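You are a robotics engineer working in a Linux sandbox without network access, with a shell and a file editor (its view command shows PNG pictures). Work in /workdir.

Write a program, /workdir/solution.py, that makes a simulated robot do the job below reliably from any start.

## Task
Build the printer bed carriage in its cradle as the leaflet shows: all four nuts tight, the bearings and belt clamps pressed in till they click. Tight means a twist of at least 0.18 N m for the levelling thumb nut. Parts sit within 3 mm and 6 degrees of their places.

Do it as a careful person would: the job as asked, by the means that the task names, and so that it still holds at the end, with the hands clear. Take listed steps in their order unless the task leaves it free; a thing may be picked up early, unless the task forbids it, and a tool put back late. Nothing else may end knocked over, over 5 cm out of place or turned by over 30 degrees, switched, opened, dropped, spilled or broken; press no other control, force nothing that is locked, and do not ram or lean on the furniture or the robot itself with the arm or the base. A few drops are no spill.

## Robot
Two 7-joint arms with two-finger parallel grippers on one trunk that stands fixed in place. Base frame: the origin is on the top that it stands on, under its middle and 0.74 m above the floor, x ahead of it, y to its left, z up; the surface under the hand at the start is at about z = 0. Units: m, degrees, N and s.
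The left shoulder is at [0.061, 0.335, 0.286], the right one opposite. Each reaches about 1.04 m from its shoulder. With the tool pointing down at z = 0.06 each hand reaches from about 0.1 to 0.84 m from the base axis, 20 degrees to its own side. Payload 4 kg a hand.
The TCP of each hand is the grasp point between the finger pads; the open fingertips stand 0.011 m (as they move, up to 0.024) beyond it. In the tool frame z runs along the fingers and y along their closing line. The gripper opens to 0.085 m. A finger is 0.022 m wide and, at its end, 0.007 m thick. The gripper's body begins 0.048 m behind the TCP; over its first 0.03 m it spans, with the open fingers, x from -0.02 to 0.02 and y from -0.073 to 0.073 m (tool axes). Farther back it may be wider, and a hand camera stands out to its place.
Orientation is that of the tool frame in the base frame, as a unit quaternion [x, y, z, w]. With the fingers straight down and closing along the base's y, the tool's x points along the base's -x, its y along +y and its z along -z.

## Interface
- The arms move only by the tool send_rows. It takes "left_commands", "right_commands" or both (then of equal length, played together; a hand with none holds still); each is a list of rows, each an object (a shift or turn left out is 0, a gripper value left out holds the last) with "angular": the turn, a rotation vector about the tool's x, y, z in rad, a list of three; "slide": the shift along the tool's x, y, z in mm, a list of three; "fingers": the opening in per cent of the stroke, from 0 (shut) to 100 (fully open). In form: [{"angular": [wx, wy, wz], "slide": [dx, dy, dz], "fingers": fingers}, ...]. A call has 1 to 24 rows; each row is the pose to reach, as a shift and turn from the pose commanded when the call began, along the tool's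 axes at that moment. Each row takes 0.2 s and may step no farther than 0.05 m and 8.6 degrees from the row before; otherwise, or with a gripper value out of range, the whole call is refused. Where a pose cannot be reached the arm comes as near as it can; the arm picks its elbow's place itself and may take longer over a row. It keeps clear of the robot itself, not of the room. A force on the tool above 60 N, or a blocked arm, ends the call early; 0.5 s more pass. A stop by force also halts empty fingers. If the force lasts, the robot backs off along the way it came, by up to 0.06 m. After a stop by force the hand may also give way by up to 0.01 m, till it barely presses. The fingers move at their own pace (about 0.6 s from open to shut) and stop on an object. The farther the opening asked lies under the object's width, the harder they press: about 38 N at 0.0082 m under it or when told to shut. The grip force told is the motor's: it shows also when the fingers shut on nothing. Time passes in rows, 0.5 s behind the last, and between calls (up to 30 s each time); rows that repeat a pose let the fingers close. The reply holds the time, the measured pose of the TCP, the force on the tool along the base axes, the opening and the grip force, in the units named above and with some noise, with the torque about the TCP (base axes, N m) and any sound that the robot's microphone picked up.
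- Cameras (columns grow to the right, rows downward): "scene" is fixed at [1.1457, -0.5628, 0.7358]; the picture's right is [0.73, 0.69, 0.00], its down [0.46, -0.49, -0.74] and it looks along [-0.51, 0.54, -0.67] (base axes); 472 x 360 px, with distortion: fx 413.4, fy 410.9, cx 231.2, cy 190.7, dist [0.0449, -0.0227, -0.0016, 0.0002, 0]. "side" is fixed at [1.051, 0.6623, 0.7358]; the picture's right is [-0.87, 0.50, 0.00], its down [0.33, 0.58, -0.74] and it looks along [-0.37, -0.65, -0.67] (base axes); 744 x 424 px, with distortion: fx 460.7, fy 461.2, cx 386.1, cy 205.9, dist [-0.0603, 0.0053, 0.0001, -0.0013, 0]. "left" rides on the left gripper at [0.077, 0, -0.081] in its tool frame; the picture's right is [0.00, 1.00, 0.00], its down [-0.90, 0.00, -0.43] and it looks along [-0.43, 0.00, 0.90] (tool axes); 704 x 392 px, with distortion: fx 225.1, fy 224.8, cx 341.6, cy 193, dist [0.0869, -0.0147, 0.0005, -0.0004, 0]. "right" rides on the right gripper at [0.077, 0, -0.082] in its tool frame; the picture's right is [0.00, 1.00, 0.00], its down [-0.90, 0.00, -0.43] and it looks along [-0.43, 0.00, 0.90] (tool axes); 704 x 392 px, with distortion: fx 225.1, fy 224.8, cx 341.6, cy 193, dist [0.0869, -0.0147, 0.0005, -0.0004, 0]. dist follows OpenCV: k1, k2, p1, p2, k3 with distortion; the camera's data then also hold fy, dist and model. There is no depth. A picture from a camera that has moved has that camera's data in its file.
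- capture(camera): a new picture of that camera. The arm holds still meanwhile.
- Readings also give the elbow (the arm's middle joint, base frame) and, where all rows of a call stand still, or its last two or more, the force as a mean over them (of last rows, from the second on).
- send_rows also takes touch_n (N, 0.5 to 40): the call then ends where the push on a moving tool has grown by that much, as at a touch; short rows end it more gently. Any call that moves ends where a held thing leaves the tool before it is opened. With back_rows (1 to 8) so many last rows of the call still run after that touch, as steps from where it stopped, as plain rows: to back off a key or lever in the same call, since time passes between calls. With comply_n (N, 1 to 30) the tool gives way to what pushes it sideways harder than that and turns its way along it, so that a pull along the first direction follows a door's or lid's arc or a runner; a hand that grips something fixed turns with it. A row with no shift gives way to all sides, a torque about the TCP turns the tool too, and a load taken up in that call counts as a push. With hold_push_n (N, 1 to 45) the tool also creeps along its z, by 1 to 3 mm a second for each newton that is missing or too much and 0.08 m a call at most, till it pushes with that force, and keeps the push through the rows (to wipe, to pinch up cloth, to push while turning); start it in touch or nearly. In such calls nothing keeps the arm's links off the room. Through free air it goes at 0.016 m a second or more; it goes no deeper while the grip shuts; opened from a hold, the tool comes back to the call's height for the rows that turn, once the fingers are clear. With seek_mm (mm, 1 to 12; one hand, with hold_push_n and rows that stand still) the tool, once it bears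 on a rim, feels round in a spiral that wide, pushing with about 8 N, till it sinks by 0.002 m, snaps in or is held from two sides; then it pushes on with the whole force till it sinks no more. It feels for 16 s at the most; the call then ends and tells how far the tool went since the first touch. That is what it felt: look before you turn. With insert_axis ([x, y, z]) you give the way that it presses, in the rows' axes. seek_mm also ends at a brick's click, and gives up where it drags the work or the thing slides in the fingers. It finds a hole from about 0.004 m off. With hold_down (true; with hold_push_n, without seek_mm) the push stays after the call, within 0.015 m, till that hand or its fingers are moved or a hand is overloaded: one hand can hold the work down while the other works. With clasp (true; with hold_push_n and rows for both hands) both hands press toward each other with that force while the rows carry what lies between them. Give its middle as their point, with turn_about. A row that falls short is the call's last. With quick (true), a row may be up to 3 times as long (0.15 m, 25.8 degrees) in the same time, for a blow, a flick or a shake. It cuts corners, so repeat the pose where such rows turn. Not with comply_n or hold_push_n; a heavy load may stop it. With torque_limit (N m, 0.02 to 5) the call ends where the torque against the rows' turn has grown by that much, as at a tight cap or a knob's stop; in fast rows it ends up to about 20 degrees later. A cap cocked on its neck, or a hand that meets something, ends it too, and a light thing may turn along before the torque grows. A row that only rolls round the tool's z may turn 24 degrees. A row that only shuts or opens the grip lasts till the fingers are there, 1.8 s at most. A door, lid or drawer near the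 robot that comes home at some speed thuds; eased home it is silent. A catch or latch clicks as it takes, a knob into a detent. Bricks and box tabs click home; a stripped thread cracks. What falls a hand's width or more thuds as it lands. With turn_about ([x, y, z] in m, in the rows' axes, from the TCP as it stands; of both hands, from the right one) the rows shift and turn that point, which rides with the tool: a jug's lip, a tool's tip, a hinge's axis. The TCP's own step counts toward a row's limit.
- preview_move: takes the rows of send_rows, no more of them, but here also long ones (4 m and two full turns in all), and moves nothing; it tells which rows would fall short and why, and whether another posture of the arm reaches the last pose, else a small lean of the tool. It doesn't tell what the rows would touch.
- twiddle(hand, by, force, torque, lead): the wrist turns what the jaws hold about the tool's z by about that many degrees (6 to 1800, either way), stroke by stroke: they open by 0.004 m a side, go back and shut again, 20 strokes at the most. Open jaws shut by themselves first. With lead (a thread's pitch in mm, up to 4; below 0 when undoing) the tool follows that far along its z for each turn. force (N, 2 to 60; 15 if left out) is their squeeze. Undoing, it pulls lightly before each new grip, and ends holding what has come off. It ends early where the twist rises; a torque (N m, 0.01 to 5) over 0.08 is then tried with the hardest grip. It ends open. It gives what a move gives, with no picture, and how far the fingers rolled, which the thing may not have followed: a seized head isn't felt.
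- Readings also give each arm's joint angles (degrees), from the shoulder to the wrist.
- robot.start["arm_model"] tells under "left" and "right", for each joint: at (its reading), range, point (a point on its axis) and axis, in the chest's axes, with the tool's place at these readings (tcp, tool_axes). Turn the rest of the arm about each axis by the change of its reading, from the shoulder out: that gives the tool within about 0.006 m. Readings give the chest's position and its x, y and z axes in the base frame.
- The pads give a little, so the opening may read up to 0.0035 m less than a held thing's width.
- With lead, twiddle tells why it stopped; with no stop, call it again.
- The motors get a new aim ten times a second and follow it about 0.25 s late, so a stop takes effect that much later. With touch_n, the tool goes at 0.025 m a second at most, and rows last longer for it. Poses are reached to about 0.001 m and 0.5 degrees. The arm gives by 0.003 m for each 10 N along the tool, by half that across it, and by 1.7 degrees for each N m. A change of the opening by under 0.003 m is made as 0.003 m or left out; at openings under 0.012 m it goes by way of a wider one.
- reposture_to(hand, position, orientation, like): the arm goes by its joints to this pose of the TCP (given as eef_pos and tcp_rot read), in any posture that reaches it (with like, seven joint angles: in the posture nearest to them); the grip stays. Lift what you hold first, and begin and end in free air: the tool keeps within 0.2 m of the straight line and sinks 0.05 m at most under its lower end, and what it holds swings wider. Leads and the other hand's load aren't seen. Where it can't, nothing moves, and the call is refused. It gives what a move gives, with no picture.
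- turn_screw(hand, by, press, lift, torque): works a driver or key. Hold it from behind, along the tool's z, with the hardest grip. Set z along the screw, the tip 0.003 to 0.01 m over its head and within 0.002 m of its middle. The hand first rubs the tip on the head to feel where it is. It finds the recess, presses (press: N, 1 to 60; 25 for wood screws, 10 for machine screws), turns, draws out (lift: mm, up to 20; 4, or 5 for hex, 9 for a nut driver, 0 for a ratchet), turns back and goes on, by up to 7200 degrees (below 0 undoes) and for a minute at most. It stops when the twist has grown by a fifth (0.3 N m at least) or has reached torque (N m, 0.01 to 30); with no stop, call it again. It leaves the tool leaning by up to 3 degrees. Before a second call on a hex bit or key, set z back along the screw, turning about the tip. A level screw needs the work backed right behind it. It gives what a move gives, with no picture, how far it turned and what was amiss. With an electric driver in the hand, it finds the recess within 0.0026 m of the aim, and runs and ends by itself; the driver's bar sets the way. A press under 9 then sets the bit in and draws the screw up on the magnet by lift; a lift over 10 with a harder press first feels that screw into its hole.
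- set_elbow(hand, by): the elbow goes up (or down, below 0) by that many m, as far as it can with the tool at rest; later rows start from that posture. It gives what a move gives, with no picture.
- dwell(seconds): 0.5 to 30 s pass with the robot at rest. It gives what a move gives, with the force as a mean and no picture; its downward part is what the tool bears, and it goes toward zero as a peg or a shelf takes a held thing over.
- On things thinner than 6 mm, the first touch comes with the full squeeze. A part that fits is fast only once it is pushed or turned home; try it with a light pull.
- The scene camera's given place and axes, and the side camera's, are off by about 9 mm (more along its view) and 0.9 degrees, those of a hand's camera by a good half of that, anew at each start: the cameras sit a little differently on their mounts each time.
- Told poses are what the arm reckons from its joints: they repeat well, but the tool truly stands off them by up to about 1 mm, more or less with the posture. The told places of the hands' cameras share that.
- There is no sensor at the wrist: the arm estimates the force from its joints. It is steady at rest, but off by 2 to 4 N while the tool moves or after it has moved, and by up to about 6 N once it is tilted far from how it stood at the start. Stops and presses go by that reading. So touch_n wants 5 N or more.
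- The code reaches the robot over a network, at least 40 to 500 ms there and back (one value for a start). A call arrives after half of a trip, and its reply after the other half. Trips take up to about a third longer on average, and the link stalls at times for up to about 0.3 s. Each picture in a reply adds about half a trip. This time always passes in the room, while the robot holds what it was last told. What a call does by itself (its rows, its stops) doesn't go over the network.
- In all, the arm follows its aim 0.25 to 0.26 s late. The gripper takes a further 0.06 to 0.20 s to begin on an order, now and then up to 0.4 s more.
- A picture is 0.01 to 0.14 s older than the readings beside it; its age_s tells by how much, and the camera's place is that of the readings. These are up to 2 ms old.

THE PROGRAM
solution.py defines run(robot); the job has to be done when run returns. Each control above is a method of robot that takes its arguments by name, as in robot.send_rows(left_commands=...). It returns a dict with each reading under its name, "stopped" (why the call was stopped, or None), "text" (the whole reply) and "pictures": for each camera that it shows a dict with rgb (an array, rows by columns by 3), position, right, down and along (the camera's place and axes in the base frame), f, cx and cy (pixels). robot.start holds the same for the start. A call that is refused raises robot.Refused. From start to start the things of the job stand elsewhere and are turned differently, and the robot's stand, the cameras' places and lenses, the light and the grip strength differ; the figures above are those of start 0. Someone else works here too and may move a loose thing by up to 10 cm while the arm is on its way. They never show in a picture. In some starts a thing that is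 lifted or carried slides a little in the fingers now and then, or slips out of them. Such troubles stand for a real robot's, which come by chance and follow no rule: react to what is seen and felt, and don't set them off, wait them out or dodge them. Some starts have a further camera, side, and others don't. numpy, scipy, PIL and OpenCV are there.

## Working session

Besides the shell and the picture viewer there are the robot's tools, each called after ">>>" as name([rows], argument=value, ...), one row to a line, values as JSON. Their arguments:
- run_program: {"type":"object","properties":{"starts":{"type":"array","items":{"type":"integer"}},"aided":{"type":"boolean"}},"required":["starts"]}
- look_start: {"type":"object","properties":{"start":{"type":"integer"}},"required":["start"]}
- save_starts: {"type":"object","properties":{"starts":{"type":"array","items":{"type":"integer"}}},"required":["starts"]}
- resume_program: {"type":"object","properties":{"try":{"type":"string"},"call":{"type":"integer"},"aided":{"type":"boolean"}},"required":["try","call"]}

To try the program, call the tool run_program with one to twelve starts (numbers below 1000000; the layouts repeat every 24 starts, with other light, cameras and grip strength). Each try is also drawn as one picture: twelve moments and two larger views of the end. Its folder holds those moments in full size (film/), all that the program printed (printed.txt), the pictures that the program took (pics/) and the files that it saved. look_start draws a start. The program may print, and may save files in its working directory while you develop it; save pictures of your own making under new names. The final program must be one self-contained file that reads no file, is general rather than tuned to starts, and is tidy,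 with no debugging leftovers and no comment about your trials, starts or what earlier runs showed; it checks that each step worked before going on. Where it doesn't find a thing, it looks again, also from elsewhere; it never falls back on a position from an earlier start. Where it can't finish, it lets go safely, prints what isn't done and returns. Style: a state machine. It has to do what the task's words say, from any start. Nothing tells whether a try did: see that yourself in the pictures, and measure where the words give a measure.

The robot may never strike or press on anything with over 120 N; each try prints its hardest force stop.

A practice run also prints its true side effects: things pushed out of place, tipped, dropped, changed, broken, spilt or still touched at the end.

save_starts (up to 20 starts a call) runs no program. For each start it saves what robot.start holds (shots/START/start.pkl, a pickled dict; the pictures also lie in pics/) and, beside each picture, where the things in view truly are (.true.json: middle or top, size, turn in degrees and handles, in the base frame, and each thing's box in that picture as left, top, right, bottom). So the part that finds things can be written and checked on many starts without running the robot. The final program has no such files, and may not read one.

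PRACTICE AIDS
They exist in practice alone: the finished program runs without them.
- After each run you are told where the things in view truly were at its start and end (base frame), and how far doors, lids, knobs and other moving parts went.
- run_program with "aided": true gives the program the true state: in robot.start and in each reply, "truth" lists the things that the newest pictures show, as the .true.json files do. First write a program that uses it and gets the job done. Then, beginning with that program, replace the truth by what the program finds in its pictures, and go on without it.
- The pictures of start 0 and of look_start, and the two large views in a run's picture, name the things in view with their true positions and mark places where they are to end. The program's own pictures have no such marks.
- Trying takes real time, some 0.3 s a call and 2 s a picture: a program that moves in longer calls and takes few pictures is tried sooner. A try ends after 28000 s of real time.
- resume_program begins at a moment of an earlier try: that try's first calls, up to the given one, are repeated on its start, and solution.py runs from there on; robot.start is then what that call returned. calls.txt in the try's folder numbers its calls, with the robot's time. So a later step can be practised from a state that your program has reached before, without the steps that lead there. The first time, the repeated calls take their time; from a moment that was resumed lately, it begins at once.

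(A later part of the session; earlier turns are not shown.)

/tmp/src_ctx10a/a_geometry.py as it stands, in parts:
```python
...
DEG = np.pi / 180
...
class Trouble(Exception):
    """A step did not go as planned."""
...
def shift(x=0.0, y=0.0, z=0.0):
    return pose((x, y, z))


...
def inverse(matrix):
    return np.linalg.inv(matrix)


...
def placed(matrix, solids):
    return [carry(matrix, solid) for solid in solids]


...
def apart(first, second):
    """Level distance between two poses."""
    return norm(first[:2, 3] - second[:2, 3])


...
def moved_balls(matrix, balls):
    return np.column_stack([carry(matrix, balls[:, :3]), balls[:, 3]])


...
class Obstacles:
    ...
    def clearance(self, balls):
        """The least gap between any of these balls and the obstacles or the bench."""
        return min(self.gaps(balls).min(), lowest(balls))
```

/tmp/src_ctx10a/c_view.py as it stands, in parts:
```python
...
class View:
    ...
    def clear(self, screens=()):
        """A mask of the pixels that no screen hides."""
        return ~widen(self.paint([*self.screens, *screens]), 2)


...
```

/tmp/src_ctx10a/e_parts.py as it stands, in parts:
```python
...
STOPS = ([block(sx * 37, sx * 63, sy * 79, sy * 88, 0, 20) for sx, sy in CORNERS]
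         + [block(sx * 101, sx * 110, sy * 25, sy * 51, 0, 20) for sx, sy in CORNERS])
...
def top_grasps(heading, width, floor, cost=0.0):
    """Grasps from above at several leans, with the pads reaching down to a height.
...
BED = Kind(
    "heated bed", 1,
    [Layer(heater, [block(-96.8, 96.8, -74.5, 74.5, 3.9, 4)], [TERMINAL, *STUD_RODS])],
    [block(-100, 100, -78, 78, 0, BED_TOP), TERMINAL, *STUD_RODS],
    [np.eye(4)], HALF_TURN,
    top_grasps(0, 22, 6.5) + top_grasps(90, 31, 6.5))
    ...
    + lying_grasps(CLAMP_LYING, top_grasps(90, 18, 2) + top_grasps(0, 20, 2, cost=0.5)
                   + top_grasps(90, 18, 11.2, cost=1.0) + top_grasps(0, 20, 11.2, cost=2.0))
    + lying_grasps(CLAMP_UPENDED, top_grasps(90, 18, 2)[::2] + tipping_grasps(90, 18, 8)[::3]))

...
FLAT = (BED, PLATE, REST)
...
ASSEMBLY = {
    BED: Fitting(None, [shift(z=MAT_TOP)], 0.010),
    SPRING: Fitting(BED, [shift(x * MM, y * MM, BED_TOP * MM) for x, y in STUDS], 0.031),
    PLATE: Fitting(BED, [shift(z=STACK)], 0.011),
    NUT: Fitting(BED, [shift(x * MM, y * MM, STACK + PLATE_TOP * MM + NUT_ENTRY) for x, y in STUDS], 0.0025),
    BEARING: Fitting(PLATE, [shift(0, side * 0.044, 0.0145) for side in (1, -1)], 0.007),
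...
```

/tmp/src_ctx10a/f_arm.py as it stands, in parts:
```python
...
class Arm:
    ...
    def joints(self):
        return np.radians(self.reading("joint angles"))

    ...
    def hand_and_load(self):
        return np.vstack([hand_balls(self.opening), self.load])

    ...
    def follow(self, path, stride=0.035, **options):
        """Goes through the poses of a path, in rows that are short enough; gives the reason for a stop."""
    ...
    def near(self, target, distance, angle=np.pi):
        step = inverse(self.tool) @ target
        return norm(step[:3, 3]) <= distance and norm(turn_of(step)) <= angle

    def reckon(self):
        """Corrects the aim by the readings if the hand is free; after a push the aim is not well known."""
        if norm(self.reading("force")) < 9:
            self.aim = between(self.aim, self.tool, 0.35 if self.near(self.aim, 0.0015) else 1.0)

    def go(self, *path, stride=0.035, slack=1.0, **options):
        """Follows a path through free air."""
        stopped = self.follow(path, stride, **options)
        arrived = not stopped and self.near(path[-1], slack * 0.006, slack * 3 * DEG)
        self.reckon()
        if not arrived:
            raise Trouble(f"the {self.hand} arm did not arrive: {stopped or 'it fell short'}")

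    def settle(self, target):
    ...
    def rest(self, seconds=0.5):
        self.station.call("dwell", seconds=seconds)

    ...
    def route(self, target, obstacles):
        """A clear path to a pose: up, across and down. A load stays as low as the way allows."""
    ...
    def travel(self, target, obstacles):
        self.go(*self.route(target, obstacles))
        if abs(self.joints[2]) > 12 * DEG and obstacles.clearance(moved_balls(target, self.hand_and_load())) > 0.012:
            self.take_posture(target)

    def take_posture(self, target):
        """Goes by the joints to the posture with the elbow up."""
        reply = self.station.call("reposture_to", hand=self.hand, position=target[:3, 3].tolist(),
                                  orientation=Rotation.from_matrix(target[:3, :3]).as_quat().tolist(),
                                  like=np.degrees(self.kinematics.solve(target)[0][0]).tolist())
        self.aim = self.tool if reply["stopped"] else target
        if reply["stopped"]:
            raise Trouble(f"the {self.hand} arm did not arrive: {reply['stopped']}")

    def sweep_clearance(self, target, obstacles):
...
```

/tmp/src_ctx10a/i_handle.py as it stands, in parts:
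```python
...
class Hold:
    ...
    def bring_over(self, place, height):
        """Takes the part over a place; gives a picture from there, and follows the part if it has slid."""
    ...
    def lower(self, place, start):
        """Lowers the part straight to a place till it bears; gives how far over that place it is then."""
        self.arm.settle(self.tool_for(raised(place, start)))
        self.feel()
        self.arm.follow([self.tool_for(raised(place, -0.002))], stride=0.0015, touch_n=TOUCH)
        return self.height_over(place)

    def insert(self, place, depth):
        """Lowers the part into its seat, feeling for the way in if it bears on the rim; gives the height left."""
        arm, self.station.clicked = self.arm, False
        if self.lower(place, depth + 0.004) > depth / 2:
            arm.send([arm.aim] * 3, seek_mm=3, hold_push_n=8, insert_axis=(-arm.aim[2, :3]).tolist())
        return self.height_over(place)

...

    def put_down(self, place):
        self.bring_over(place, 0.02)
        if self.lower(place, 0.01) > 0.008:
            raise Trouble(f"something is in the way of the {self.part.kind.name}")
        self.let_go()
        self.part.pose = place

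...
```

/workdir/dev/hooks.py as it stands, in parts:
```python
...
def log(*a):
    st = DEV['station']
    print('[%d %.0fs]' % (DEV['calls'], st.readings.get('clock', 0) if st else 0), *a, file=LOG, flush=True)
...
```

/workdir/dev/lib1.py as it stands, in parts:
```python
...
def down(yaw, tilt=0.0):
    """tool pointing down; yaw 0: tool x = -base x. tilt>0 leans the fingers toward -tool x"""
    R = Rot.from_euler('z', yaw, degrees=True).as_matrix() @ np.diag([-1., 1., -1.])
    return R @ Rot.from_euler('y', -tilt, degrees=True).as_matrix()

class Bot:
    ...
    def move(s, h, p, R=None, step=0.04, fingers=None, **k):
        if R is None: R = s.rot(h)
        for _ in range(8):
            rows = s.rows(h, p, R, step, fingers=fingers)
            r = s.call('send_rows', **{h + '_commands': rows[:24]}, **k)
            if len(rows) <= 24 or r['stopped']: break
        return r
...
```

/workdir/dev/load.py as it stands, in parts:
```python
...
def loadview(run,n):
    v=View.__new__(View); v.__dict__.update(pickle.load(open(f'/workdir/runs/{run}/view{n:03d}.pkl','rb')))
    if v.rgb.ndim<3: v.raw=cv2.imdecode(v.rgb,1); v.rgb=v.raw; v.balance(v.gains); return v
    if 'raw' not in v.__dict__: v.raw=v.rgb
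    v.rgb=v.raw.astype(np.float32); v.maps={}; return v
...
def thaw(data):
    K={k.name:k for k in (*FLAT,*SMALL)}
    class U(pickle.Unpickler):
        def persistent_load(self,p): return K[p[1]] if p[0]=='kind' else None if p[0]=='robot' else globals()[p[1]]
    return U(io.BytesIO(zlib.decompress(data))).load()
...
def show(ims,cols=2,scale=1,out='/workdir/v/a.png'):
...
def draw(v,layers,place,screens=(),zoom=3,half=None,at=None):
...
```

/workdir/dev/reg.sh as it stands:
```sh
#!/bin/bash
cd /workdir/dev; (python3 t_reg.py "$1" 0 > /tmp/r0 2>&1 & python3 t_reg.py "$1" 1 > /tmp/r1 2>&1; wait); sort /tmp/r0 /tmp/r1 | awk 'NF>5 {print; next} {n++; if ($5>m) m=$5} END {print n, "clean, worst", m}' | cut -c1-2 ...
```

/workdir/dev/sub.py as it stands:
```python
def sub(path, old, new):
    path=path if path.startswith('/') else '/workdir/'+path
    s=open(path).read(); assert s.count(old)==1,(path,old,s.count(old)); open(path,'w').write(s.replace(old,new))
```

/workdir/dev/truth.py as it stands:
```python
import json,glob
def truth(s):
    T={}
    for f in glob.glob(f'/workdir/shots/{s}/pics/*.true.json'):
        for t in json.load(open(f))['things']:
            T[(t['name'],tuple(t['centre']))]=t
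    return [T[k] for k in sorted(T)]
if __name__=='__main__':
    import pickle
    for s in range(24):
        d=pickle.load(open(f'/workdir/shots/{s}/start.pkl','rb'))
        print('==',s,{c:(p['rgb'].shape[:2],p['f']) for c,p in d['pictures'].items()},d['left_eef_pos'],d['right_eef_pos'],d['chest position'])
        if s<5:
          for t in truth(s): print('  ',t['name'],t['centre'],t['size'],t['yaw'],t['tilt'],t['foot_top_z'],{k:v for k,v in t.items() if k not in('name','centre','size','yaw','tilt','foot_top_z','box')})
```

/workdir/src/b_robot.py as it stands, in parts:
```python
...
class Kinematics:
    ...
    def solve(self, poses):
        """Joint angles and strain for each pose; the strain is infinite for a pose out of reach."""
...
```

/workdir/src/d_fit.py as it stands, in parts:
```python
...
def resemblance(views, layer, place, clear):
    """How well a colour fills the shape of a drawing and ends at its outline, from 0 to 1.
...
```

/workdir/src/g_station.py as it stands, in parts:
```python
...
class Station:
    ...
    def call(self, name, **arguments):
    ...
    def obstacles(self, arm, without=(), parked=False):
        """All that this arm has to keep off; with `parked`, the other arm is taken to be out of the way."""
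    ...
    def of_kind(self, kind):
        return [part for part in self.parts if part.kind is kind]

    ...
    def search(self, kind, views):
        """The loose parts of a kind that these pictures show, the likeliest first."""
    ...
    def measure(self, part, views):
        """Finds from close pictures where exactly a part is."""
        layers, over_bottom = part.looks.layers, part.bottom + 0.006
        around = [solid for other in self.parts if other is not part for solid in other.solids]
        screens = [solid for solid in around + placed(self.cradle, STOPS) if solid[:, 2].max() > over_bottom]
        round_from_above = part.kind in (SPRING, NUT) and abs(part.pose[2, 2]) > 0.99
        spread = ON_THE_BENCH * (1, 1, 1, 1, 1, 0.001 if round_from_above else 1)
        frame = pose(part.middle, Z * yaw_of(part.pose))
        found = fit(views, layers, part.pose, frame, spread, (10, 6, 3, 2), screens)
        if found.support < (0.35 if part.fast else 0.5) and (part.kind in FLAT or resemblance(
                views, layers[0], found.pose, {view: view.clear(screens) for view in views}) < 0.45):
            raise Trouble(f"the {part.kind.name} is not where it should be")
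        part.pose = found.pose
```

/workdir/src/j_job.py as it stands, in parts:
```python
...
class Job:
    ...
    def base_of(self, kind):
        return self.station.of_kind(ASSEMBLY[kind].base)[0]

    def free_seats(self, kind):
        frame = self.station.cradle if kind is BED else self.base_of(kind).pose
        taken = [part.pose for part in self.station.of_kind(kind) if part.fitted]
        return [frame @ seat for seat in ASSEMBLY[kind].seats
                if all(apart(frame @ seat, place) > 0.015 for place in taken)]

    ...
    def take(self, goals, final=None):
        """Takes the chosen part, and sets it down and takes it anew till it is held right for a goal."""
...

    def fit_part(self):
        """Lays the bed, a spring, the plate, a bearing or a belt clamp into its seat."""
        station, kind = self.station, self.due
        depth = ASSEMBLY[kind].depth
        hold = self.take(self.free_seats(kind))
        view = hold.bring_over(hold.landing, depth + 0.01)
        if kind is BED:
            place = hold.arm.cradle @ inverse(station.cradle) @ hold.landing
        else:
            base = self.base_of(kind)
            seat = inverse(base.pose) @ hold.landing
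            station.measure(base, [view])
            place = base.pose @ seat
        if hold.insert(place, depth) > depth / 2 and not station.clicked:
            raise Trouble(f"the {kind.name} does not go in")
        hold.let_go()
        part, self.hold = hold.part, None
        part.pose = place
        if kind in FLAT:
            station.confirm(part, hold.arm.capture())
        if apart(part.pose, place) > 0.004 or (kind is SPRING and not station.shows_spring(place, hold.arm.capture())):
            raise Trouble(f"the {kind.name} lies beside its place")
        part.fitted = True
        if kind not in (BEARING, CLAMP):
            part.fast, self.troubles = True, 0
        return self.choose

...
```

```bash
cd /workdir && grep -n -B4 "TROUBLE the heated bed is not" runs/033_start167/log.txt | cut -c1-200; grep -c "measure failed" runs/0[23]*/log.txt | grep -v ':0' | tr '\n' ' '; echo; grep -h "measure failed" runs/03*/log.txt runs/02[789]*/log.txt | cut -d']' -f2 | sort | uniq -c
```

```text
343-[325 699s] send_rows right 10  [ 688.7 -101.5   80.5] F [-3.  -0.5  2.1] T [ 0.04 -0.35  0.52] w11.7 g36  
344-[327 700s] view 60 right
345-[327 700s] sight levelling spring sup 0.85 slip (-1.6 -0.1 0.0 | 0.1 9.4 -0.1) true-seat (array([-0.9 ,  0.96,  2.63]), 0)
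346-[327 700s] measure failed the heated bed is not where it should be
347:[327 700s] TROUBLE the heated bed is not where it should be
--
411-[389 854s] send_rows right 14  [ 689.3 -101.2   81.1] F [-2.6  1.   0.2] T [-0.11 -0.27  0.16] w12.0 g36  
412-[391 855s] view 73 right
413-[391 855s] sight levelling spring sup 0.79 slip (-0.1 -0.0 -0.0 | 0.1 0.5 0.0) true-seat (array([-0.61,  0.97,  1.92]), 1)
414-[391 855s] measure failed the heated bed is not where it should be
415:[391 855s] TROUBLE the heated bed is not where it should be
runs/020_start1/log.txt:1 runs/020_start2/log.txt:1 runs/020_start3/log.txt:1 runs/020_start6/log.txt:2 runs/020_start7/log.txt:1 runs/020_start8/log.txt:1 runs/023_start15/log.txt:4 runs/023_start18/log.txt:1 runs/023_start9/log.txt:4 runs/025_start20/log.txt:1 runs/025_start23/log.txt:1 runs/025_start24/log.txt:1 runs/025_start31/log.txt:1 runs/025_start33/log.txt:2 runs/026_start25/log.txt:1 runs/026_start27/log.txt:1 runs/026_start42/log.txt:1 runs/026_start55/log.txt:1 runs/026_start57/log.txt:1 runs/027_start65/log.txt:1 runs/027_start66/log.txt:1 runs/027_start68/log.txt:1 runs/027_start71/log.txt:1 runs/027_start76/log.txt:1 runs/028_start102/log.txt:2 runs/028_start106/log.txt:2 runs/028_start107/log.txt:1 runs/028_start109/log.txt:1 runs/028_start111/log.txt:2 runs/028_start117/log.txt:3 runs/028_start98/log.txt:1 runs/029_start124/log.txt:1 runs/029_start126/log.txt:2 runs/029_start132/log.txt:1 runs/029_start134/log.txt:2 runs/029_start138/log.txt:1 runs/030_start141/log.txt:1 runs/030_start143/log.txt:3 runs/030_start147/log.txt:2 runs/030_start148/log.txt:1 runs/030_start149/log.txt:1 runs/030_start150/log.txt:1 runs/030_start152/log.txt:2 runs/032_start154/log.txt:1 runs/033_start167/log.txt:2 
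      3  measure failed the carriage plate is not where it should be
      5  measure failed the heated bed is not where it should be
     26  measure failed the levelling spring is not where it should be
      4  measure failed the thumb nut is not where it should be
```

```bash
cd /workdir && grep -B3 -A1 -E "measure failed the (heated bed|carriage plate)" runs/03*/log.txt runs/02[789]*/log.txt | cut -c6-210; cd dev; cat > /tmp/a.py <<'E'
from load import *
run='033_start167'
ims=[]
for n in (60,73):
    v=loadview(run,n); st=thaw(v.state); bed=st.of_kind(BED)[0]
    scr=[s for o in st.parts if o is not bed for s in o.solids]+placed(st.cradle,STOPS)
    scr=[s for s in scr if s[:,2].max()>bed.bottom+0.006]
    ims.append(draw(v,BED.layers,bed.pose,scr,zoom=1))
show(ims,cols=2)
E
PYTHONPATH=.:$PYTHONPATH python3 /tmp/a.py
```

```text
033_start167/log.txt-[325 699s] send_rows right 10  [ 688.7 -101.5   80.5] F [-3.  -0.5  2.1] T [ 0.04 -0.35  0.52] w11.7 g36  
033_start167/log.txt-[327 700s] view 60 right
033_start167/log.txt-[327 700s] sight levelling spring sup 0.85 slip (-1.6 -0.1 0.0 | 0.1 9.4 -0.1) true-seat (array([-0.9 ,  0.96,  2.63]), 0)
033_start167/log.txt:[327 700s] measure failed the heated bed is not where it should be
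033_start167/log.txt-[327 700s] TROUBLE the heated bed is not where it should be

033_start167/log.txt-[389 854s] send_rows right 14  [ 689.3 -101.2   81.1] F [-2.6  1.   0.2] T [-0.11 -0.27  0.16] w12.0 g36  
033_start167/log.txt-[391 855s] view 73 right
033_start167/log.txt-[391 855s] sight levelling spring sup 0.79 slip (-0.1 -0.0 -0.0 | 0.1 0.5 0.0) true-seat (array([-0.61,  0.97,  1.92]), 1)
033_start167/log.txt:[391 855s] measure failed the heated bed is not where it should be
033_start167/log.txt-[391 855s] TROUBLE the heated bed is not where it should be

027_start65/log.txt-[264 506s] send_rows left 4  [627.3 183.5  70.8] F [-0.1 -0.8  0. ] T [-0.06  0.05  0.08] w75.1 g0  
027_start65/log.txt-[265 509s] reposture_to left   [627.8 182.8  71.4] F [0.7 0.  0. ] T [0.   0.12 0.09] w75.1 g0  
027_start65/log.txt-[267 510s] view 49 left
027_start65/log.txt:[267 510s] measure failed the carriage plate is not where it should be
027_start65/log.txt-[267 510s] TROUBLE the carriage plate is not where it should be

027_start68/log.txt-[275 521s] send_rows left 1  [701.   58.7  90.3] F [1.3 0.7 1.2] T [-0.02  0.26 -0.04] w75.6 g0  
027_start68/log.txt-[276 524s] send_rows left 15  [630.4 209.4  71.4] F [ 0.2  0.  -0.6] T [ 0.02 -0.09  0.01] w75.6 g0  
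027_start68/log.txt-[278 525s] view 49 left
027_start68/log.txt:[278 525s] measure failed the carriage plate is not where it should be
027_start68/log.txt-[278 525s] TROUBLE the carriage plate is not where it should be

028_start106/log.txt-[287 556s] send_rows left 24  [702.5 319.5 108.8] F [ 0.2 -1.3  1.4] T [ 0.11  0.04 -0.02] w75.2 g0  
028_start106/log.txt-[288 559s] send_rows left 4  [720.5 254.2  70.9] F [-1.1 -2.2  0.1] T [ 0.17 -0.07 -0.02] w75.2 g0  
028_start106/log.txt-[290 560s] view 51 left
028_start106/log.txt:[290 560s] measure failed the carriage plate is not where it should be
028_start106/log.txt-[290 560s] TROUBLE the carriage plate is not where it should be

028_start107/log.txt-[236 460s] send_rows right 22  [733.7  -3.8  78. ] F [-0.7  0.2 -0.7] T [-0.13 -0.31  0.11] w11.5 g34  
028_start107/log.txt-[238 461s] view 44 right
028_start107/log.txt-[238 461s] sight levelling spring sup 0.91 n 10 slip (-1.5 0.1 -0.5 | -0.2 4.1 0.0) true-seat (array([-0.04, -0.22, -0.06]), 1)
028_start107/log.txt:[238 461s] measure failed the heated bed is not where it should be
028_start107/log.txt-[238 461s] TROUBLE the heated bed is not where it should be

028_start111/log.txt-[550 1254s] send_rows left 21  [738.4  90.4  79.8] F [ 0.4 -3.1 -3.2] T [ 0.51 -0.15  0.24] w12.0 g40  
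028_start111/log.txt-[552 1256s] view 101 left
028_start111/log.txt-[552 1256s] sight levelling spring sup 0.38 n 5 slip (0.1 -0.1 1.0 | 0.1 -3.3 -0.1) true-seat (array([-0.31,  0.15,  2.  ]), 179)
028_start111/log.txt:[552 1256s] measure failed the heated bed is not where it should be
028_start111/log.txt-[552 1256s] TROUBLE the heated bed is not where it should be

028_start111/log.txt-[610 1388s] send_rows left 22  [737.8  89.1  80.2] F [-0.4 -2.1 -1.5] T [ 0.32 -0.16  0.11] w12.0 g40  
028_start111/log.txt-[612 1389s] view 112 left
028_start111/log.txt-[612 1389s] sight levelling spring sup 0.75 n 9 slip (0.2 0.1 0.2 | -0.1 4.9 0.1) true-seat (array([-0.29,  0.26,  0.61]), 180)
028_start111/log.txt:[612 1389s] measure failed the heated bed is not where it should be
028_start111/log.txt-[612 1389s] TROUBLE the heated bed is not where it should be
```

View /workdir/v/a.png

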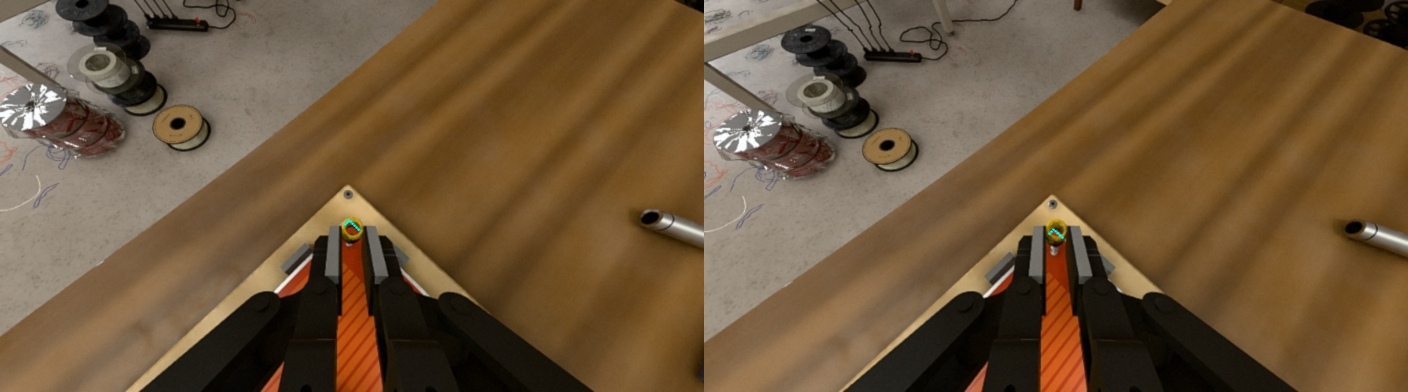

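```bash
cd /workdir && rm -rf /tmp/src_ctx11a && cp -r src /tmp/src_ctx11a && cat > /tmp/e.py <<'E'
import sys; sys.path.insert(0,'/workdir/dev')
from sub import sub
sub('src/f_arm.py','''        self.go(*self.route(target, obstacles))
        if abs(self.joints[2]) > 12 * DEG and obstacles.clearance(moved_balls(target, self.hand_and_load())) > 0.012:
            self.take_posture(target)

    def take_posture(self, target):
        """Goes by the joints to the posture with the elbow up."""
        reply = self.station.call("reposture_to", hand=self.hand, position=target[:3, 3].tolist(),
                                  orientation=Rotation.from_matrix(target[:3, :3]).as_quat().tolist(),
                                  like=np.degrees(self.kinematics.solve(target)[0][0]).tolist())
        self.aim = self.tool if reply["stopped"] else target
        if reply["stopped"]:
            raise Trouble(f"the {self.hand} arm did not arrive: {reply['stopped']}")
''','''        """Goes to a pose by a clear route, and raises the elbow again if it has swung aside on the way."""
        self.go(*self.route(target, obstacles))
        swivel = abs(self.joints[2])
        if swivel > 12 * DEG and obstacles.clearance(moved_balls(target, self.hand_and_load())) > 0.012:
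            self.take_posture(target, steps=int(swivel / (25 * DEG)) + 1)

    def take_posture(self, target, steps=1):
        """Goes by the joints to the posture with the elbow up. The more steps, the less the tool strays meanwhile."""
        for like in np.linspace(self.joints, self.kinematics.solve(target)[0][0], steps + 1)[1:]:
            stopped = self.station.call("reposture_to", hand=self.hand, position=target[:3, 3].tolist(),
                                        orientation=Rotation.from_matrix(target[:3, :3]).as_quat().tolist(),
                                        like=np.degrees(like).tolist())["stopped"]
            self.aim = self.tool if stopped else target
            if stopped or not self.near(target, 0.006):
                raise Trouble(f"the {self.hand} arm did not arrive: {stopped or 'it fell short'}")
''')
sub('src/g_station.py','''        if found.support < (0.35 if part.fast else 0.5) and (part.kind in FLAT or resemblance(
                views, layers[0], found.pose, {view: view.clear(screens) for view in views}) < 0.45):
            raise Trouble(f"the {part.kind.name} is not where it should be")
''','''        if part.kind in FLAT:
            sure = found.support >= (0.35 if part.fast else 0.5)
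            sure &= not part.fast or apart(found.pose, self.cradle) < 0.006
        else:
            sure = found.support >= 0.5 or resemblance(views, layers[0], found.pose,
                                                       {view: view.clear(screens) for view in views}) >= 0.45
        if not sure:
            raise Trouble(f"the {part.kind.name} is not where it should be")
''')
sub('src/j_job.py','''    def fit_part(self):
        """Lays the bed, a spring, the plate, a bearing or a belt clamp into its seat."""
        station, kind = self.station, self.due
        depth = ASSEMBLY[kind].depth
        hold = self.take(self.free_seats(kind))
        view = hold.bring_over(hold.landing, depth + 0.01)
        if kind is BED:
            place = hold.arm.cradle @ inverse(station.cradle) @ hold.landing
        else:
            base = self.base_of(kind)
            seat = inverse(base.pose) @ hold.landing
            station.measure(base, [view])
            place = base.pose @ seat
        if hold.insert''','''    def line_up(self, hold, height):
        """Brings a part over its seat; gives where that is as this hand's camera sees it.

        Leaning fingers can hide the corner of the bed under them, which then shows from farther in.
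        """
        station, kind = self.station, hold.part.kind
        view = hold.bring_over(hold.landing, height)
        if kind is BED:
            return hold.arm.cradle @ inverse(station.cradle) @ hold.landing
        base = self.base_of(kind)
        seat = inverse(base.pose) @ hold.landing
        try:
            station.measure(base, [view])
        except Trouble:
            inward = shift(*(base.pose - hold.landing)[:2, 3] / 2)
            station.measure(base, [hold.bring_over(inward @ hold.landing, height + 0.01)])
            hold.bring_over(base.pose @ seat, height)
        return base.pose @ seat

    def fit_part(self):
        """Lays the bed, a spring, the plate, a bearing or a belt clamp into its seat."""
        station, kind = self.station, self.due
        depth = ASSEMBLY[kind].depth
        hold = self.take(self.free_seats(kind))
        place = self.line_up(hold, depth + 0.01)
        if hold.insert''')
E
python3 /tmp/e.py && grep -n "def apart" -A3 src/a_geometry.py; grep -B14 -A8 "TROUBLE" runs/033_start174/log.txt | grep -A24 -B14 "\[1123" | cut -c1-200 | head -50
```

```text
73:def apart(first, second):
74-    """Level distance between two poses."""
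75-    return norm(first[:2, 3] - second[:2, 3])
76-
--
[1111 2265s] reposture_to left   [ 629.5 -240.9   46.6] F [ 0.2 -0.7 -2.1] T [-0.03  0.09  0.01] w17.9 g31  
[1113 2266s] view 106 left
[1113 2266s] sight belt clamp sup 0.96 slip (-3.1 0.1 -0.1 | -0.3 5.3 0.2) true-seat (array([-0.56,  1.04, -1.55]), 0)
[1114 2267s] send_rows left 3 {'touch_n': 12} [ 629.5 -241.    36.4] F [-0.4 -0.6 -0.3] T [ 0.17 -0.03  0.13] w17.9 g32  
[1115 2268s] send_rows left 2  [ 629.7 -241.2   37.4] F [ 2.6 -1.2 -1.3] T [ 0.16  0.23 -0.16] w17.9 g32  
[1116 2269s] send_rows left 2  [ 629.4 -240.1   36.7] F [ 1.8 -2.1 -0.5] T [ 0.21  0.15 -0.1 ] w17.9 g32  
[1117 2270s] send_rows left 2  [ 629.8 -241.    37.3] F [-0.6 -1.3  0.7] T [ 0.35 -0.02  0.19] w17.9 g31  
[1118 2271s] send_rows left 2  [ 629.7 -240.8   37.5] F [ 3.   0.6 -1.7] T [-0.15  0.26 -0.28] w17.9 g32  
[1119 2274s] send_rows left 9 {'touch_n': 6} [ 630.1 -240.7   29. ] F [ 0.3 -1.7  0.3] T [ 0.2  -0.03 -0.02] w17.9 g32 stopped in row 9 (left hand): the force on the tool changed by as much as was ask
[1120 2275s] send_rows left 1  [ 630.1 -240.7   29. ] F [-0.1 -1.7 -0.4] T [ 0.2  -0.05  0.01] w25.9 g0  
[1121 2277s] send_rows left 7  [ 629.2 -222.6   68.6] F [ 1.8 -2.3 -2.5] T [ 0.11  0.21 -0.1 ] w25.9 g0  
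[1121 2277s] PLAN belt clamp right w18 lean 7 8 from [ 629.65 -261.64   38.19] to [688.69  -3.75  75.2 ] last True 0.4s
[1122 2283s] send_rows left 24  [663.1 257.6 219.8] F [ 0.8 -0.5 -0.3] T [0.26 0.15 0.06] w25.9 g0  
[1123 2288s] send_rows left 21  [392.9 562.2 325.9] F [ 1.7 -1.8 -0.2] T [0.38 0.32 0.04] w25.9 g0  
[1123 2288s] TROUBLE the left arm did not arrive: it fell short
[1123 2288s] STATE recover belt clamp
[1124 2289s] send_rows right 1  [ 388.  -559.9  329.7] F [ 1.1  0.4 -0.7] T [-0.38  0.07 -0.13] w25.9 g0  
[1125 2291s] send_rows right 7  [ 387.5 -559.5  376.7] F [ 2.   0.8 -2.3] T [-0.09  0.32 -0.11] w25.9 g0  
[1125 2291s] STATE survey belt clamp
[1126 2293s] send_rows right 5  [ 387.9 -559.3  329.6] F [ 2.2  1.3 -0.3] T [-0.3   0.42 -0.09] w25.9 g0  
[1127 2298s] send_rows left 21  [664.2 319.7 227.4] F [ 1.6 -1.3 -2.6] T [0.41 0.19 0.01] w25.9 g0  
[1128 2300s] reposture_to left   [664.  319.8 227.3] F [ 0.2 -1.8 -3.5] T [ 0.42 -0.04  0.04] w25.9 g0  
[1130 2301s] view 107 left
```

```bash
cd /workdir && grep -B22 -A12 "TROUBLE something is in the way" runs/033_start175/log.txt | cut -c1-220; echo; grep -B18 -A3 "TROUBLE the fingers missed" runs/033_start176/log.txt | cut -c1-220
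```

```text
[49 120s] send_rows right 1  [ 254.7 -694.5   79.7] F [0.6 2.6 0.9] T [-0.4   0.26 -0.28] w53.3 g0  
[50 122s] send_rows right 9  [ 293.8 -684.3   86.1] F [0.4 1.7 0.3] T [-0.41  0.11  0.1 ] w53.3 g0  
[51 124s] reposture_to right   [ 293.5 -684.2   86. ] F [0.2 1.9 0. ] T [-0.24 -0.06 -0.07] w53.3 g0  
[53 125s] view 12 right
[53 125s] measure linear bearing sup 0.66 moved (-0.5 -0.3 0.0 | 0.0 0.0 1.2) mid [ 293.04 -684.38   17.5 ] yaw -67.7 truth ([0.292, -0.685, 0.017], 111.0, 3)
[54 127s] send_rows right 8 {'touch_n': 12} [ 293.4 -683.8   51. ] F [0.4 0.6 1.8] T [-0.11  0.1   0.08] w53.3 g0  
[55 128s] send_rows right 2  [ 293.6 -684.    51.2] F [0.6 0.9 1.3] T [-0.17  0.16 -0.01] w53.3 g0  
[56 129s] send_rows right 2  [ 292.7 -684.7   50.7] F [0.6 1.1 0.7] T [-0.28  0.2   0.03] w53.3 g0  
[57 130s] send_rows right 2  [ 292.7 -684.6   50.2] F [1.  1.5 0.4] T [-0.16  0.2   0.14] w53.3 g0  
[58 131s] send_rows right 2  [ 293.4 -684.1   50.6] F [1.6 2.1 0.9] T [-0.33  0.24  0.  ] w53.3 g0  
[59 133s] send_rows right 6 {'touch_n': 6} [ 293.  -684.4   38.3] F [1.5 1.8 0.9] T [-0.33  0.37  0.06] w53.3 g0  
[60 134s] send_rows right 1  [ 293.1 -684.6   39.4] F [1.1 1.7 1.2] T [-0.35  0.11  0.01] w45.2 g27  
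[62 136s] view 13 right
[62 136s] sight linear bearing sup 0.63 slip (0.5 -0.0 -1.0 | -0.2 -2.2 0.3) true-seat (array([-1.14, -0.32, -0.5 ]), 2)
[63 137s] send_rows right 4  [ 293.  -684.2   59. ] F [0.5 1.5 0.2] T [-0.13  0.08 -0.02] w45.2 g28  
[64 142s] send_rows right 19  [  88.8 -798.3   49.5] F [1.8 1.1 0.4] T [-0.16  0.37 -0.01] w45.2 g27  
[65 144s] reposture_to right   [  89.8 -800.3   50. ] F [1.8 1.7 0.6] T [-0.3   0.32 -0.02] w45.2 g28  
[67 145s] view 14 right
[67 145s] sight linear bearing sup 0.84 slip (-0.0 0.0 -2.4 | 0.2 -3.8 -0.4) true-seat (array([0.33, 0.94, 0.3 ]), 2)
[68 146s] send_rows right 2 {'touch_n': 12} [  89.5 -799.8   39.1] F [1.4 1.6 0.8] T [-0.29  0.09  0.1 ] w45.2 g27  
[69 147s] send_rows right 2  [  89.6 -799.6   39.8] F [ 1.8  1.5 -0.1] T [-0.22  0.13  0.08] w45.2 g27  
[70 149s] send_rows right 9 {'touch_n': 6} [  89.6 -799.9   38. ] F [1.7 1.5 1.1] T [-0.15  0.3   0.08] w45.2 g27 stopped in row 5 (right hand): the force on the tool changed by as much as was asked; the commanded pose n
[70 149s] TROUBLE something is in the way of the linear bearing
[70 149s] STATE recover heated bed
[71 151s] send_rows right 6  [  89.6 -799.3   72.9] F [ 1.  -0.3  0.4] T [ 0.14  0.25 -0.04] w45.2 g28  
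[72 155s] send_rows right 19  [ 292.9 -683.6   59.3] F [1.1 0.7 1.1] T [-0.36  0.13  0.16] w45.2 g28  
[73 157s] reposture_to right   [ 293.4 -684.1   59.7] F [0.3 1.8 1. ] T [-0.38  0.05 -0.17] w45.2 g28  
[75 158s] view 15 right
[75 158s] sight linear bearing sup 0.73 slip (0.4 -0.1 -0.0 | 0.2 -1.2 -0.0) true-seat (array([-1.33, -0.11,  0.5 ]), 2)
[76 160s] send_rows right 2 {'touch_n': 12} [ 292.7 -683.7   49.3] F [-0.2  1.5  0.9] T [-0.16  0.06  0.03] w45.2 g28  
[77 161s] send_rows right 2  [ 293.1 -684.2   49.2] F [-0.1  1.2  1.3] T [-0.32  0.14  0.14] w45.2 g27  
[78 163s] send_rows right 8 {'touch_n': 6} [ 293.3 -684.5   39.1] F [-0.3  2.1  6.3] T [-0.23  0.1   0.05] w45.2 g28  
[79 164s] send_rows right 1  [ 293.3 -684.5   39.1] F [0.2 1.4 1.2] T [-0.3   0.09  0.06] w54.1 g0  
[80 166s] send_rows right 7  [ 293.4 -685.1   85.2] F [ 0.4 -1.2  1.8] T [ 0.21  0.09 -0.13] w54.1 g0  
[80 166s] STATE survey heated bed

[890 1881s] reposture_to left   [714.8 149.4  72.4] F [-0.6 -1.2  0.5] T [0.23 0.1  0.  ] w0.0 g27  
[892 1882s] view 84 left
[892 1882s] measure belt clamp sup 1.00 moved (-0.0 0.0 -0.0 | 0.0 0.0 0.1) mid [753.14 140.36   8.  ] yaw -26.7 truth ([0.753, 0.14, 0.008], -28.0, 90)
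[892 1882s] INSPECT belt clamp 0.88 tilt 90 level True mid [753.14 140.36   8.  ] truth ([0.753, 0.14, 0.008], -28.0, 90)
[892 1882s] STATE fit_part belt clamp
[892 1882s] PLAN belt clamp left w20 lean 7 7 from [751.76 141.05  36.81] to [538.79 279.43  36.81] last False 1.4s
[893 1885s] send_rows left 1  [714.7 149.3  72.3] F [-0.6 -1.3  0.5] T [0.26 0.07 0.01] w28.1 g0  
[894 1887s] send_rows left 8  [748.6 142.2  83.4] F [ 0.8 -1.6  0.5] T [ 0.2   0.21 -0.04] w28.1 g0  
[896 1888s] view 85 left
[896 1888s] measure belt clamp sup 0.92 moved (-0.5 -0.1 -0.0 | -0.0 0.0 -0.6) mid [752.6  140.27   8.  ] yaw -27.3 truth ([0.753, 0.14, 0.008], -28.0, 90)
[897 1891s] send_rows left 7 {'touch_n': 12} [751.3 140.5  48.9] F [-0.5 -1.   1.6] T [ 0.14  0.19 -0.02] w28.1 g0  
[898 1892s] send_rows left 2  [751.  140.6  49.1] F [-0.3 -1.3  0.9] T [ 0.2   0.19 -0.12] w28.1 g0  
[899 1893s] send_rows left 2  [751.8 141.3  48.5] F [-0.8 -2.1  1.4] T [ 0.3  -0.01  0.01] w28.1 g0  
[900 1894s] send_rows left 2  [751.6 141.3  48.7] F [ 0.  -1.5  1.7] T [ 0.26  0.13 -0.01] w28.1 g0  
[901 1894s] send_rows left 2  [751.  140.8  48.9] F [-1.4 -0.8  1.4] T [ 0.14 -0.1  -0.11] w28.1 g0  
[902 1896s] send_rows left 7 {'touch_n': 6} [751.1 141.1  37. ] F [-1.3 -1.5  1.6] T [ 0.42 -0.07  0.11] w28.1 g0  
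[903 1898s] send_rows left 1  [751.4 141.2  38. ] F [-1.1 -1.1  3.6] T [ 0.33 -0.1  -0.07] w11.5 g32  
[904 1899s] send_rows left 1  [751.3 141.   36.9] F [-1.2 -0.9  1.6] T [ 0.21  0.05 -0.06] w28.1 g0  
[904 1899s] TROUBLE the fingers missed the belt clamp
[904 1899s] STATE recover belt clamp
[905 1900s] send_rows left 1  [751.3 141.   36.7] F [-1.2 -0.9  1.6] T [ 0.23  0.02 -0.09] w36.1 g0  
[906 1902s] send_rows left 7  [748.4 142.4  83.8] F [-2.  -0.6  1.3] T [ 0.04 -0.05  0.03] w36.1 g0  
```

```bash
cd /workdir && cat > /tmp/e.py <<'E'
import sys; sys.path.insert(0,'/workdir/dev')
from sub import sub
sub('src/f_arm.py','''        stopped = self.follow(path, stride, **options)
        arrived = not stopped and self.near(path[-1], slack * 0.006, slack * 3 * DEG)
        self.reckon()
''','''        stopped = self.follow(path, stride, **options)
        if not stopped and not self.near(path[-1], 0.005, 2 * DEG):
            self.rest()
        arrived = not stopped and self.near(path[-1], slack * 0.006, slack * 3 * DEG)
        self.reckon()
''')
sub('src/i_handle.py','''    def put_down(self, place):
        self.bring_over(place, 0.02)
        if self.lower(place, 0.01) > 0.008:
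''','''    def put_down(self, place):
        """Sets the part down. An early touch is tried again, since the force also jumps as the arm starts to move."""
        self.bring_over(place, 0.02)
        if self.lower(place, 0.01) > 0.004 and self.lower(place, 0.01) > 0.008:
''')
E
python3 /tmp/e.py; awk -F'[][ ]' '$2>=904' runs/033_start176/log.txt | grep -E "STOCK|PLAN|INSPECT|INSERT|TROUBLE" | cut -c1-220; grep -h "PLAN belt clamp .* w20" runs/0[23]*/log.txt | wc -l;  grep -h -A16 "PLAN belt clamp .* w20" runs/02[3789]*/log.txt runs/03*/log.txt | grep -E "PLAN|send_rows (left|right) 1 .* g[2-4][0-9]" | awk '/PLAN/{s=$0; n=0; next} {n++; if (match($0,/ w[0-9.]+ /)) {w=substr($0,RSTART+2,RLENGTH-3); if (w>1) {split(s,a,"from"); print w, substr(a[2],1,26)}}}' | sort -k1n | awk '{printf "%s/%s ", $1,$(NF-1)}'
```

```text
[904 1899s] TROUBLE the fingers missed the belt clamp
[925 1938s] STOCK res(455,-194,6/0) cla(754,140,8/89) cla(400,107,8/89)
[937 1972s] INSPECT belt clamp 0.89 tilt 90 level True mid [399.59 106.89   8.  ] truth ([0.4, 0.107, 0.008], 74.0, 90)
[937 1972s] PLAN belt clamp right w18 lean -40 50 from [415.17 102.65  27.81] to [540.22 340.14  26.15] last False 1.0s
[966 2025s] PLAN belt clamp left w16 lean 0 0 from [540.22 359.96  37.03] to [640.08  43.81  74.04] last True 0.4s
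[993 2073s] INSERT belt clamp 0.9 off [0.23 0.11]
[1012 2107s] INSPECT belt clamp 0.87 tilt 90 level True mid [753.97 140.04   8.  ] truth ([0.754, 0.139, 0.008], -28.0, 90)
[1012 2107s] PLAN belt clamp right w18 lean 30 30 from [750.94 134.27  37.89] to [522.48 233.83  37.89] last False 1.8s
[1039 2158s] PLAN belt clamp right w18 lean 45 -45 from [526.1  223.9   27.08] to [ 606.92 -217.95   27.08] last False 0.6s
[1066 2196s] PLAN belt clamp right w16 lean 0 0 from [ 600.4  -200.03   37.03] to [640.14  -2.28  74.04] last True 0.4s
[1089 2228s] INSERT belt clamp 1.4 off [-0.05  0.22]
16
11.2/74.61] 11.5/36.81] 11.6/74.94] 11.6/74.61] 11.6/36.81] 20.3/-476.42 20.3/-476.33 20.3/26.38] 20.3/28.62] 20.3/27.61] 20.4/28.74] 20.4/27.61] 20.4/] 20.5/-476.8 
```

```bash
cd /workdir && cat > /tmp/b.py <<'E'
import re,glob
for f in sorted(glob.glob('runs/0[23][0-9]_*/log.txt')):
    L=open(f).read().split('\n')
    for i,l in enumerate(L):
        m=re.search(r'PLAN belt clamp (\w+) w(\d+) lean (-?\d+) (-?\d+) from \[([-\d. ]+)\]',l)
        if not m: continue
        z=float(m.group(5).split()[2])
        if m.group(2)=='20' or (m.group(2)=='18' and z>33 and abs(int(m.group(3))-int(m.group(4)))<3 and 'last False' in l):
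            w=None
            for k in L[i+1:i+30]:
                if 'PLAN' in k or 'TROUBLE' in k: break
                mm=re.search(r'send_rows \w+ 1 .* w([\d.]+) g(\d+)',k)
                if mm and int(mm.group(2))>20 and float(mm.group(1))>2: w=mm.group(1); break
            print(f.split('/')[1],l.split(']')[0],'w'+m.group(2),m.group(3),m.group(4),'z',z,'->',w)
E
python3 /tmp/b.py
```

```text
020_start2 [851 2095s w20 8 7 z 27.61 -> 20.4
023_start11 [928 1866s w20 -22 -22 z 28.74 -> None
023_start11 [967 1944s w20 -30 -30 z 28.62 -> 20.3
023_start12 [851 1934s w20 0 0 z 26.38 -> 20.3
027_start79 [1078 2145s w20 -30 -30 z 28.62 -> 20.5
027_start80 [928 2371s w20 7 7 z 36.81 -> 11.6
027_start84 [955 2014s w20 -7 -7 z 27.61 -> 20.3
029_start140 [810 1845s w20 15 15 z 74.61 -> 11.2
029_start140 [870 1988s w20 15 15 z 74.61 -> 11.6
029_start140 [926 2124s w20 23 22 z 74.94 -> 11.6
030_start146 [974 2124s w20 15 15 z 28.4 -> 20.4
030_start151 [1028 2083s w20 -30 -30 z 28.62 -> 20.3
032_start156 [1002 2315s w20 -7 -7 z 27.61 -> 20.4
032_start164 [989 2068s w20 -22 -22 z 28.74 -> 20.4
033_start170 [906 1945s w18 0 0 z 35.66 -> 18.2
033_start175 [1063 2129s w20 -30 -30 z 28.62 -> 20.3
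033_start176 [892 1882s w20 7 7 z 36.81 -> 11.5
033_start176 [1012 2107s w18 30 30 z 37.89 -> 17.9
```

```bash
cd /workdir && cat > /tmp/e.py <<'E'
import sys; sys.path.insert(0,'/workdir/dev')
from sub import sub
sub('src/e_parts.py','''                   + top_grasps(90, 18, 11.2, cost=1.0) + top_grasps(0, 20, 11.2, cost=2.0))
''','''                   + top_grasps(90, 18, 11.2, cost=1.0))
''')
E
python3 /tmp/e.py; time dev/all.sh; dev/all.sh j1 2>&1 | tail -8; tail -12 dev/t_sim.py
```

```text
0:21/15 1:22/15 2:23/16 3:23/16 4:21/16 5:22/16 6:23/19 7:26/15 
8 moves 17 t 2215 cpu 40 Trouble: no hand can take the belt clamp to its place. Trouble: no hand can take the belt clamp to its place. Trouble: no hand can take the belt 
9:23/21 10:22/19 11:22/20 12:23/16 13:22/15 14:21/14 15:22/16 16:23/18 17:20/16 18:21/18 19:22/18 20:22/19 21:23/20 22:22/20 23:23/21 
0:21/19 1:21/18 2:22/18 3:22/16 4:21/15 5:22/15 6:22/16 7:26/13 
8 moves 17 t 2237 cpu 36 Trouble: no hand can take the belt clamp to its place. Trouble: no hand can take the belt clamp to its place. Trouble: no hand can take the belt 
9:23/19 10:22/19 11:22/20 12:22/19 13:22/18 14:22/18 15:23/17 16:23/16 17:21/15 18:21/15 19:21/15 20:22/17 21:22/18 22:22/18 23:22/18 
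    if VERBOSE: print('   ',' | '.join(OUT)); print('    peaks',' '.join('%s%.0f'%(k.split()[-1][:2],h*1e3) for h,k in PEAK)); PEAK.clear()
_route=Arm.route
def _r(self,target,obstacles):
    p=_route(self,target,obstacles)
    if len(self.load): PEAK.append((max(lowest(moved_balls(q,self.load)) for q in p),JOB.hold.part.kind.name))
    return p
Arm.route=_r; PEAK=[]
VERBOSE='-v' in sys.argv; SLANT=bool(os.environ.get('SLANT'))
if __name__=='__main__':
    args=[a for a in sys.argv[1:] if a!='-v']; seed=None
    if args and args[0].startswith('j'): seed=int(args.pop(0)[1:])
    for s in (map(int,args) if args else range(24)): dry(s,seed)
real	3m50.515s
user	7m13.218s
sys	0m2.663s
```

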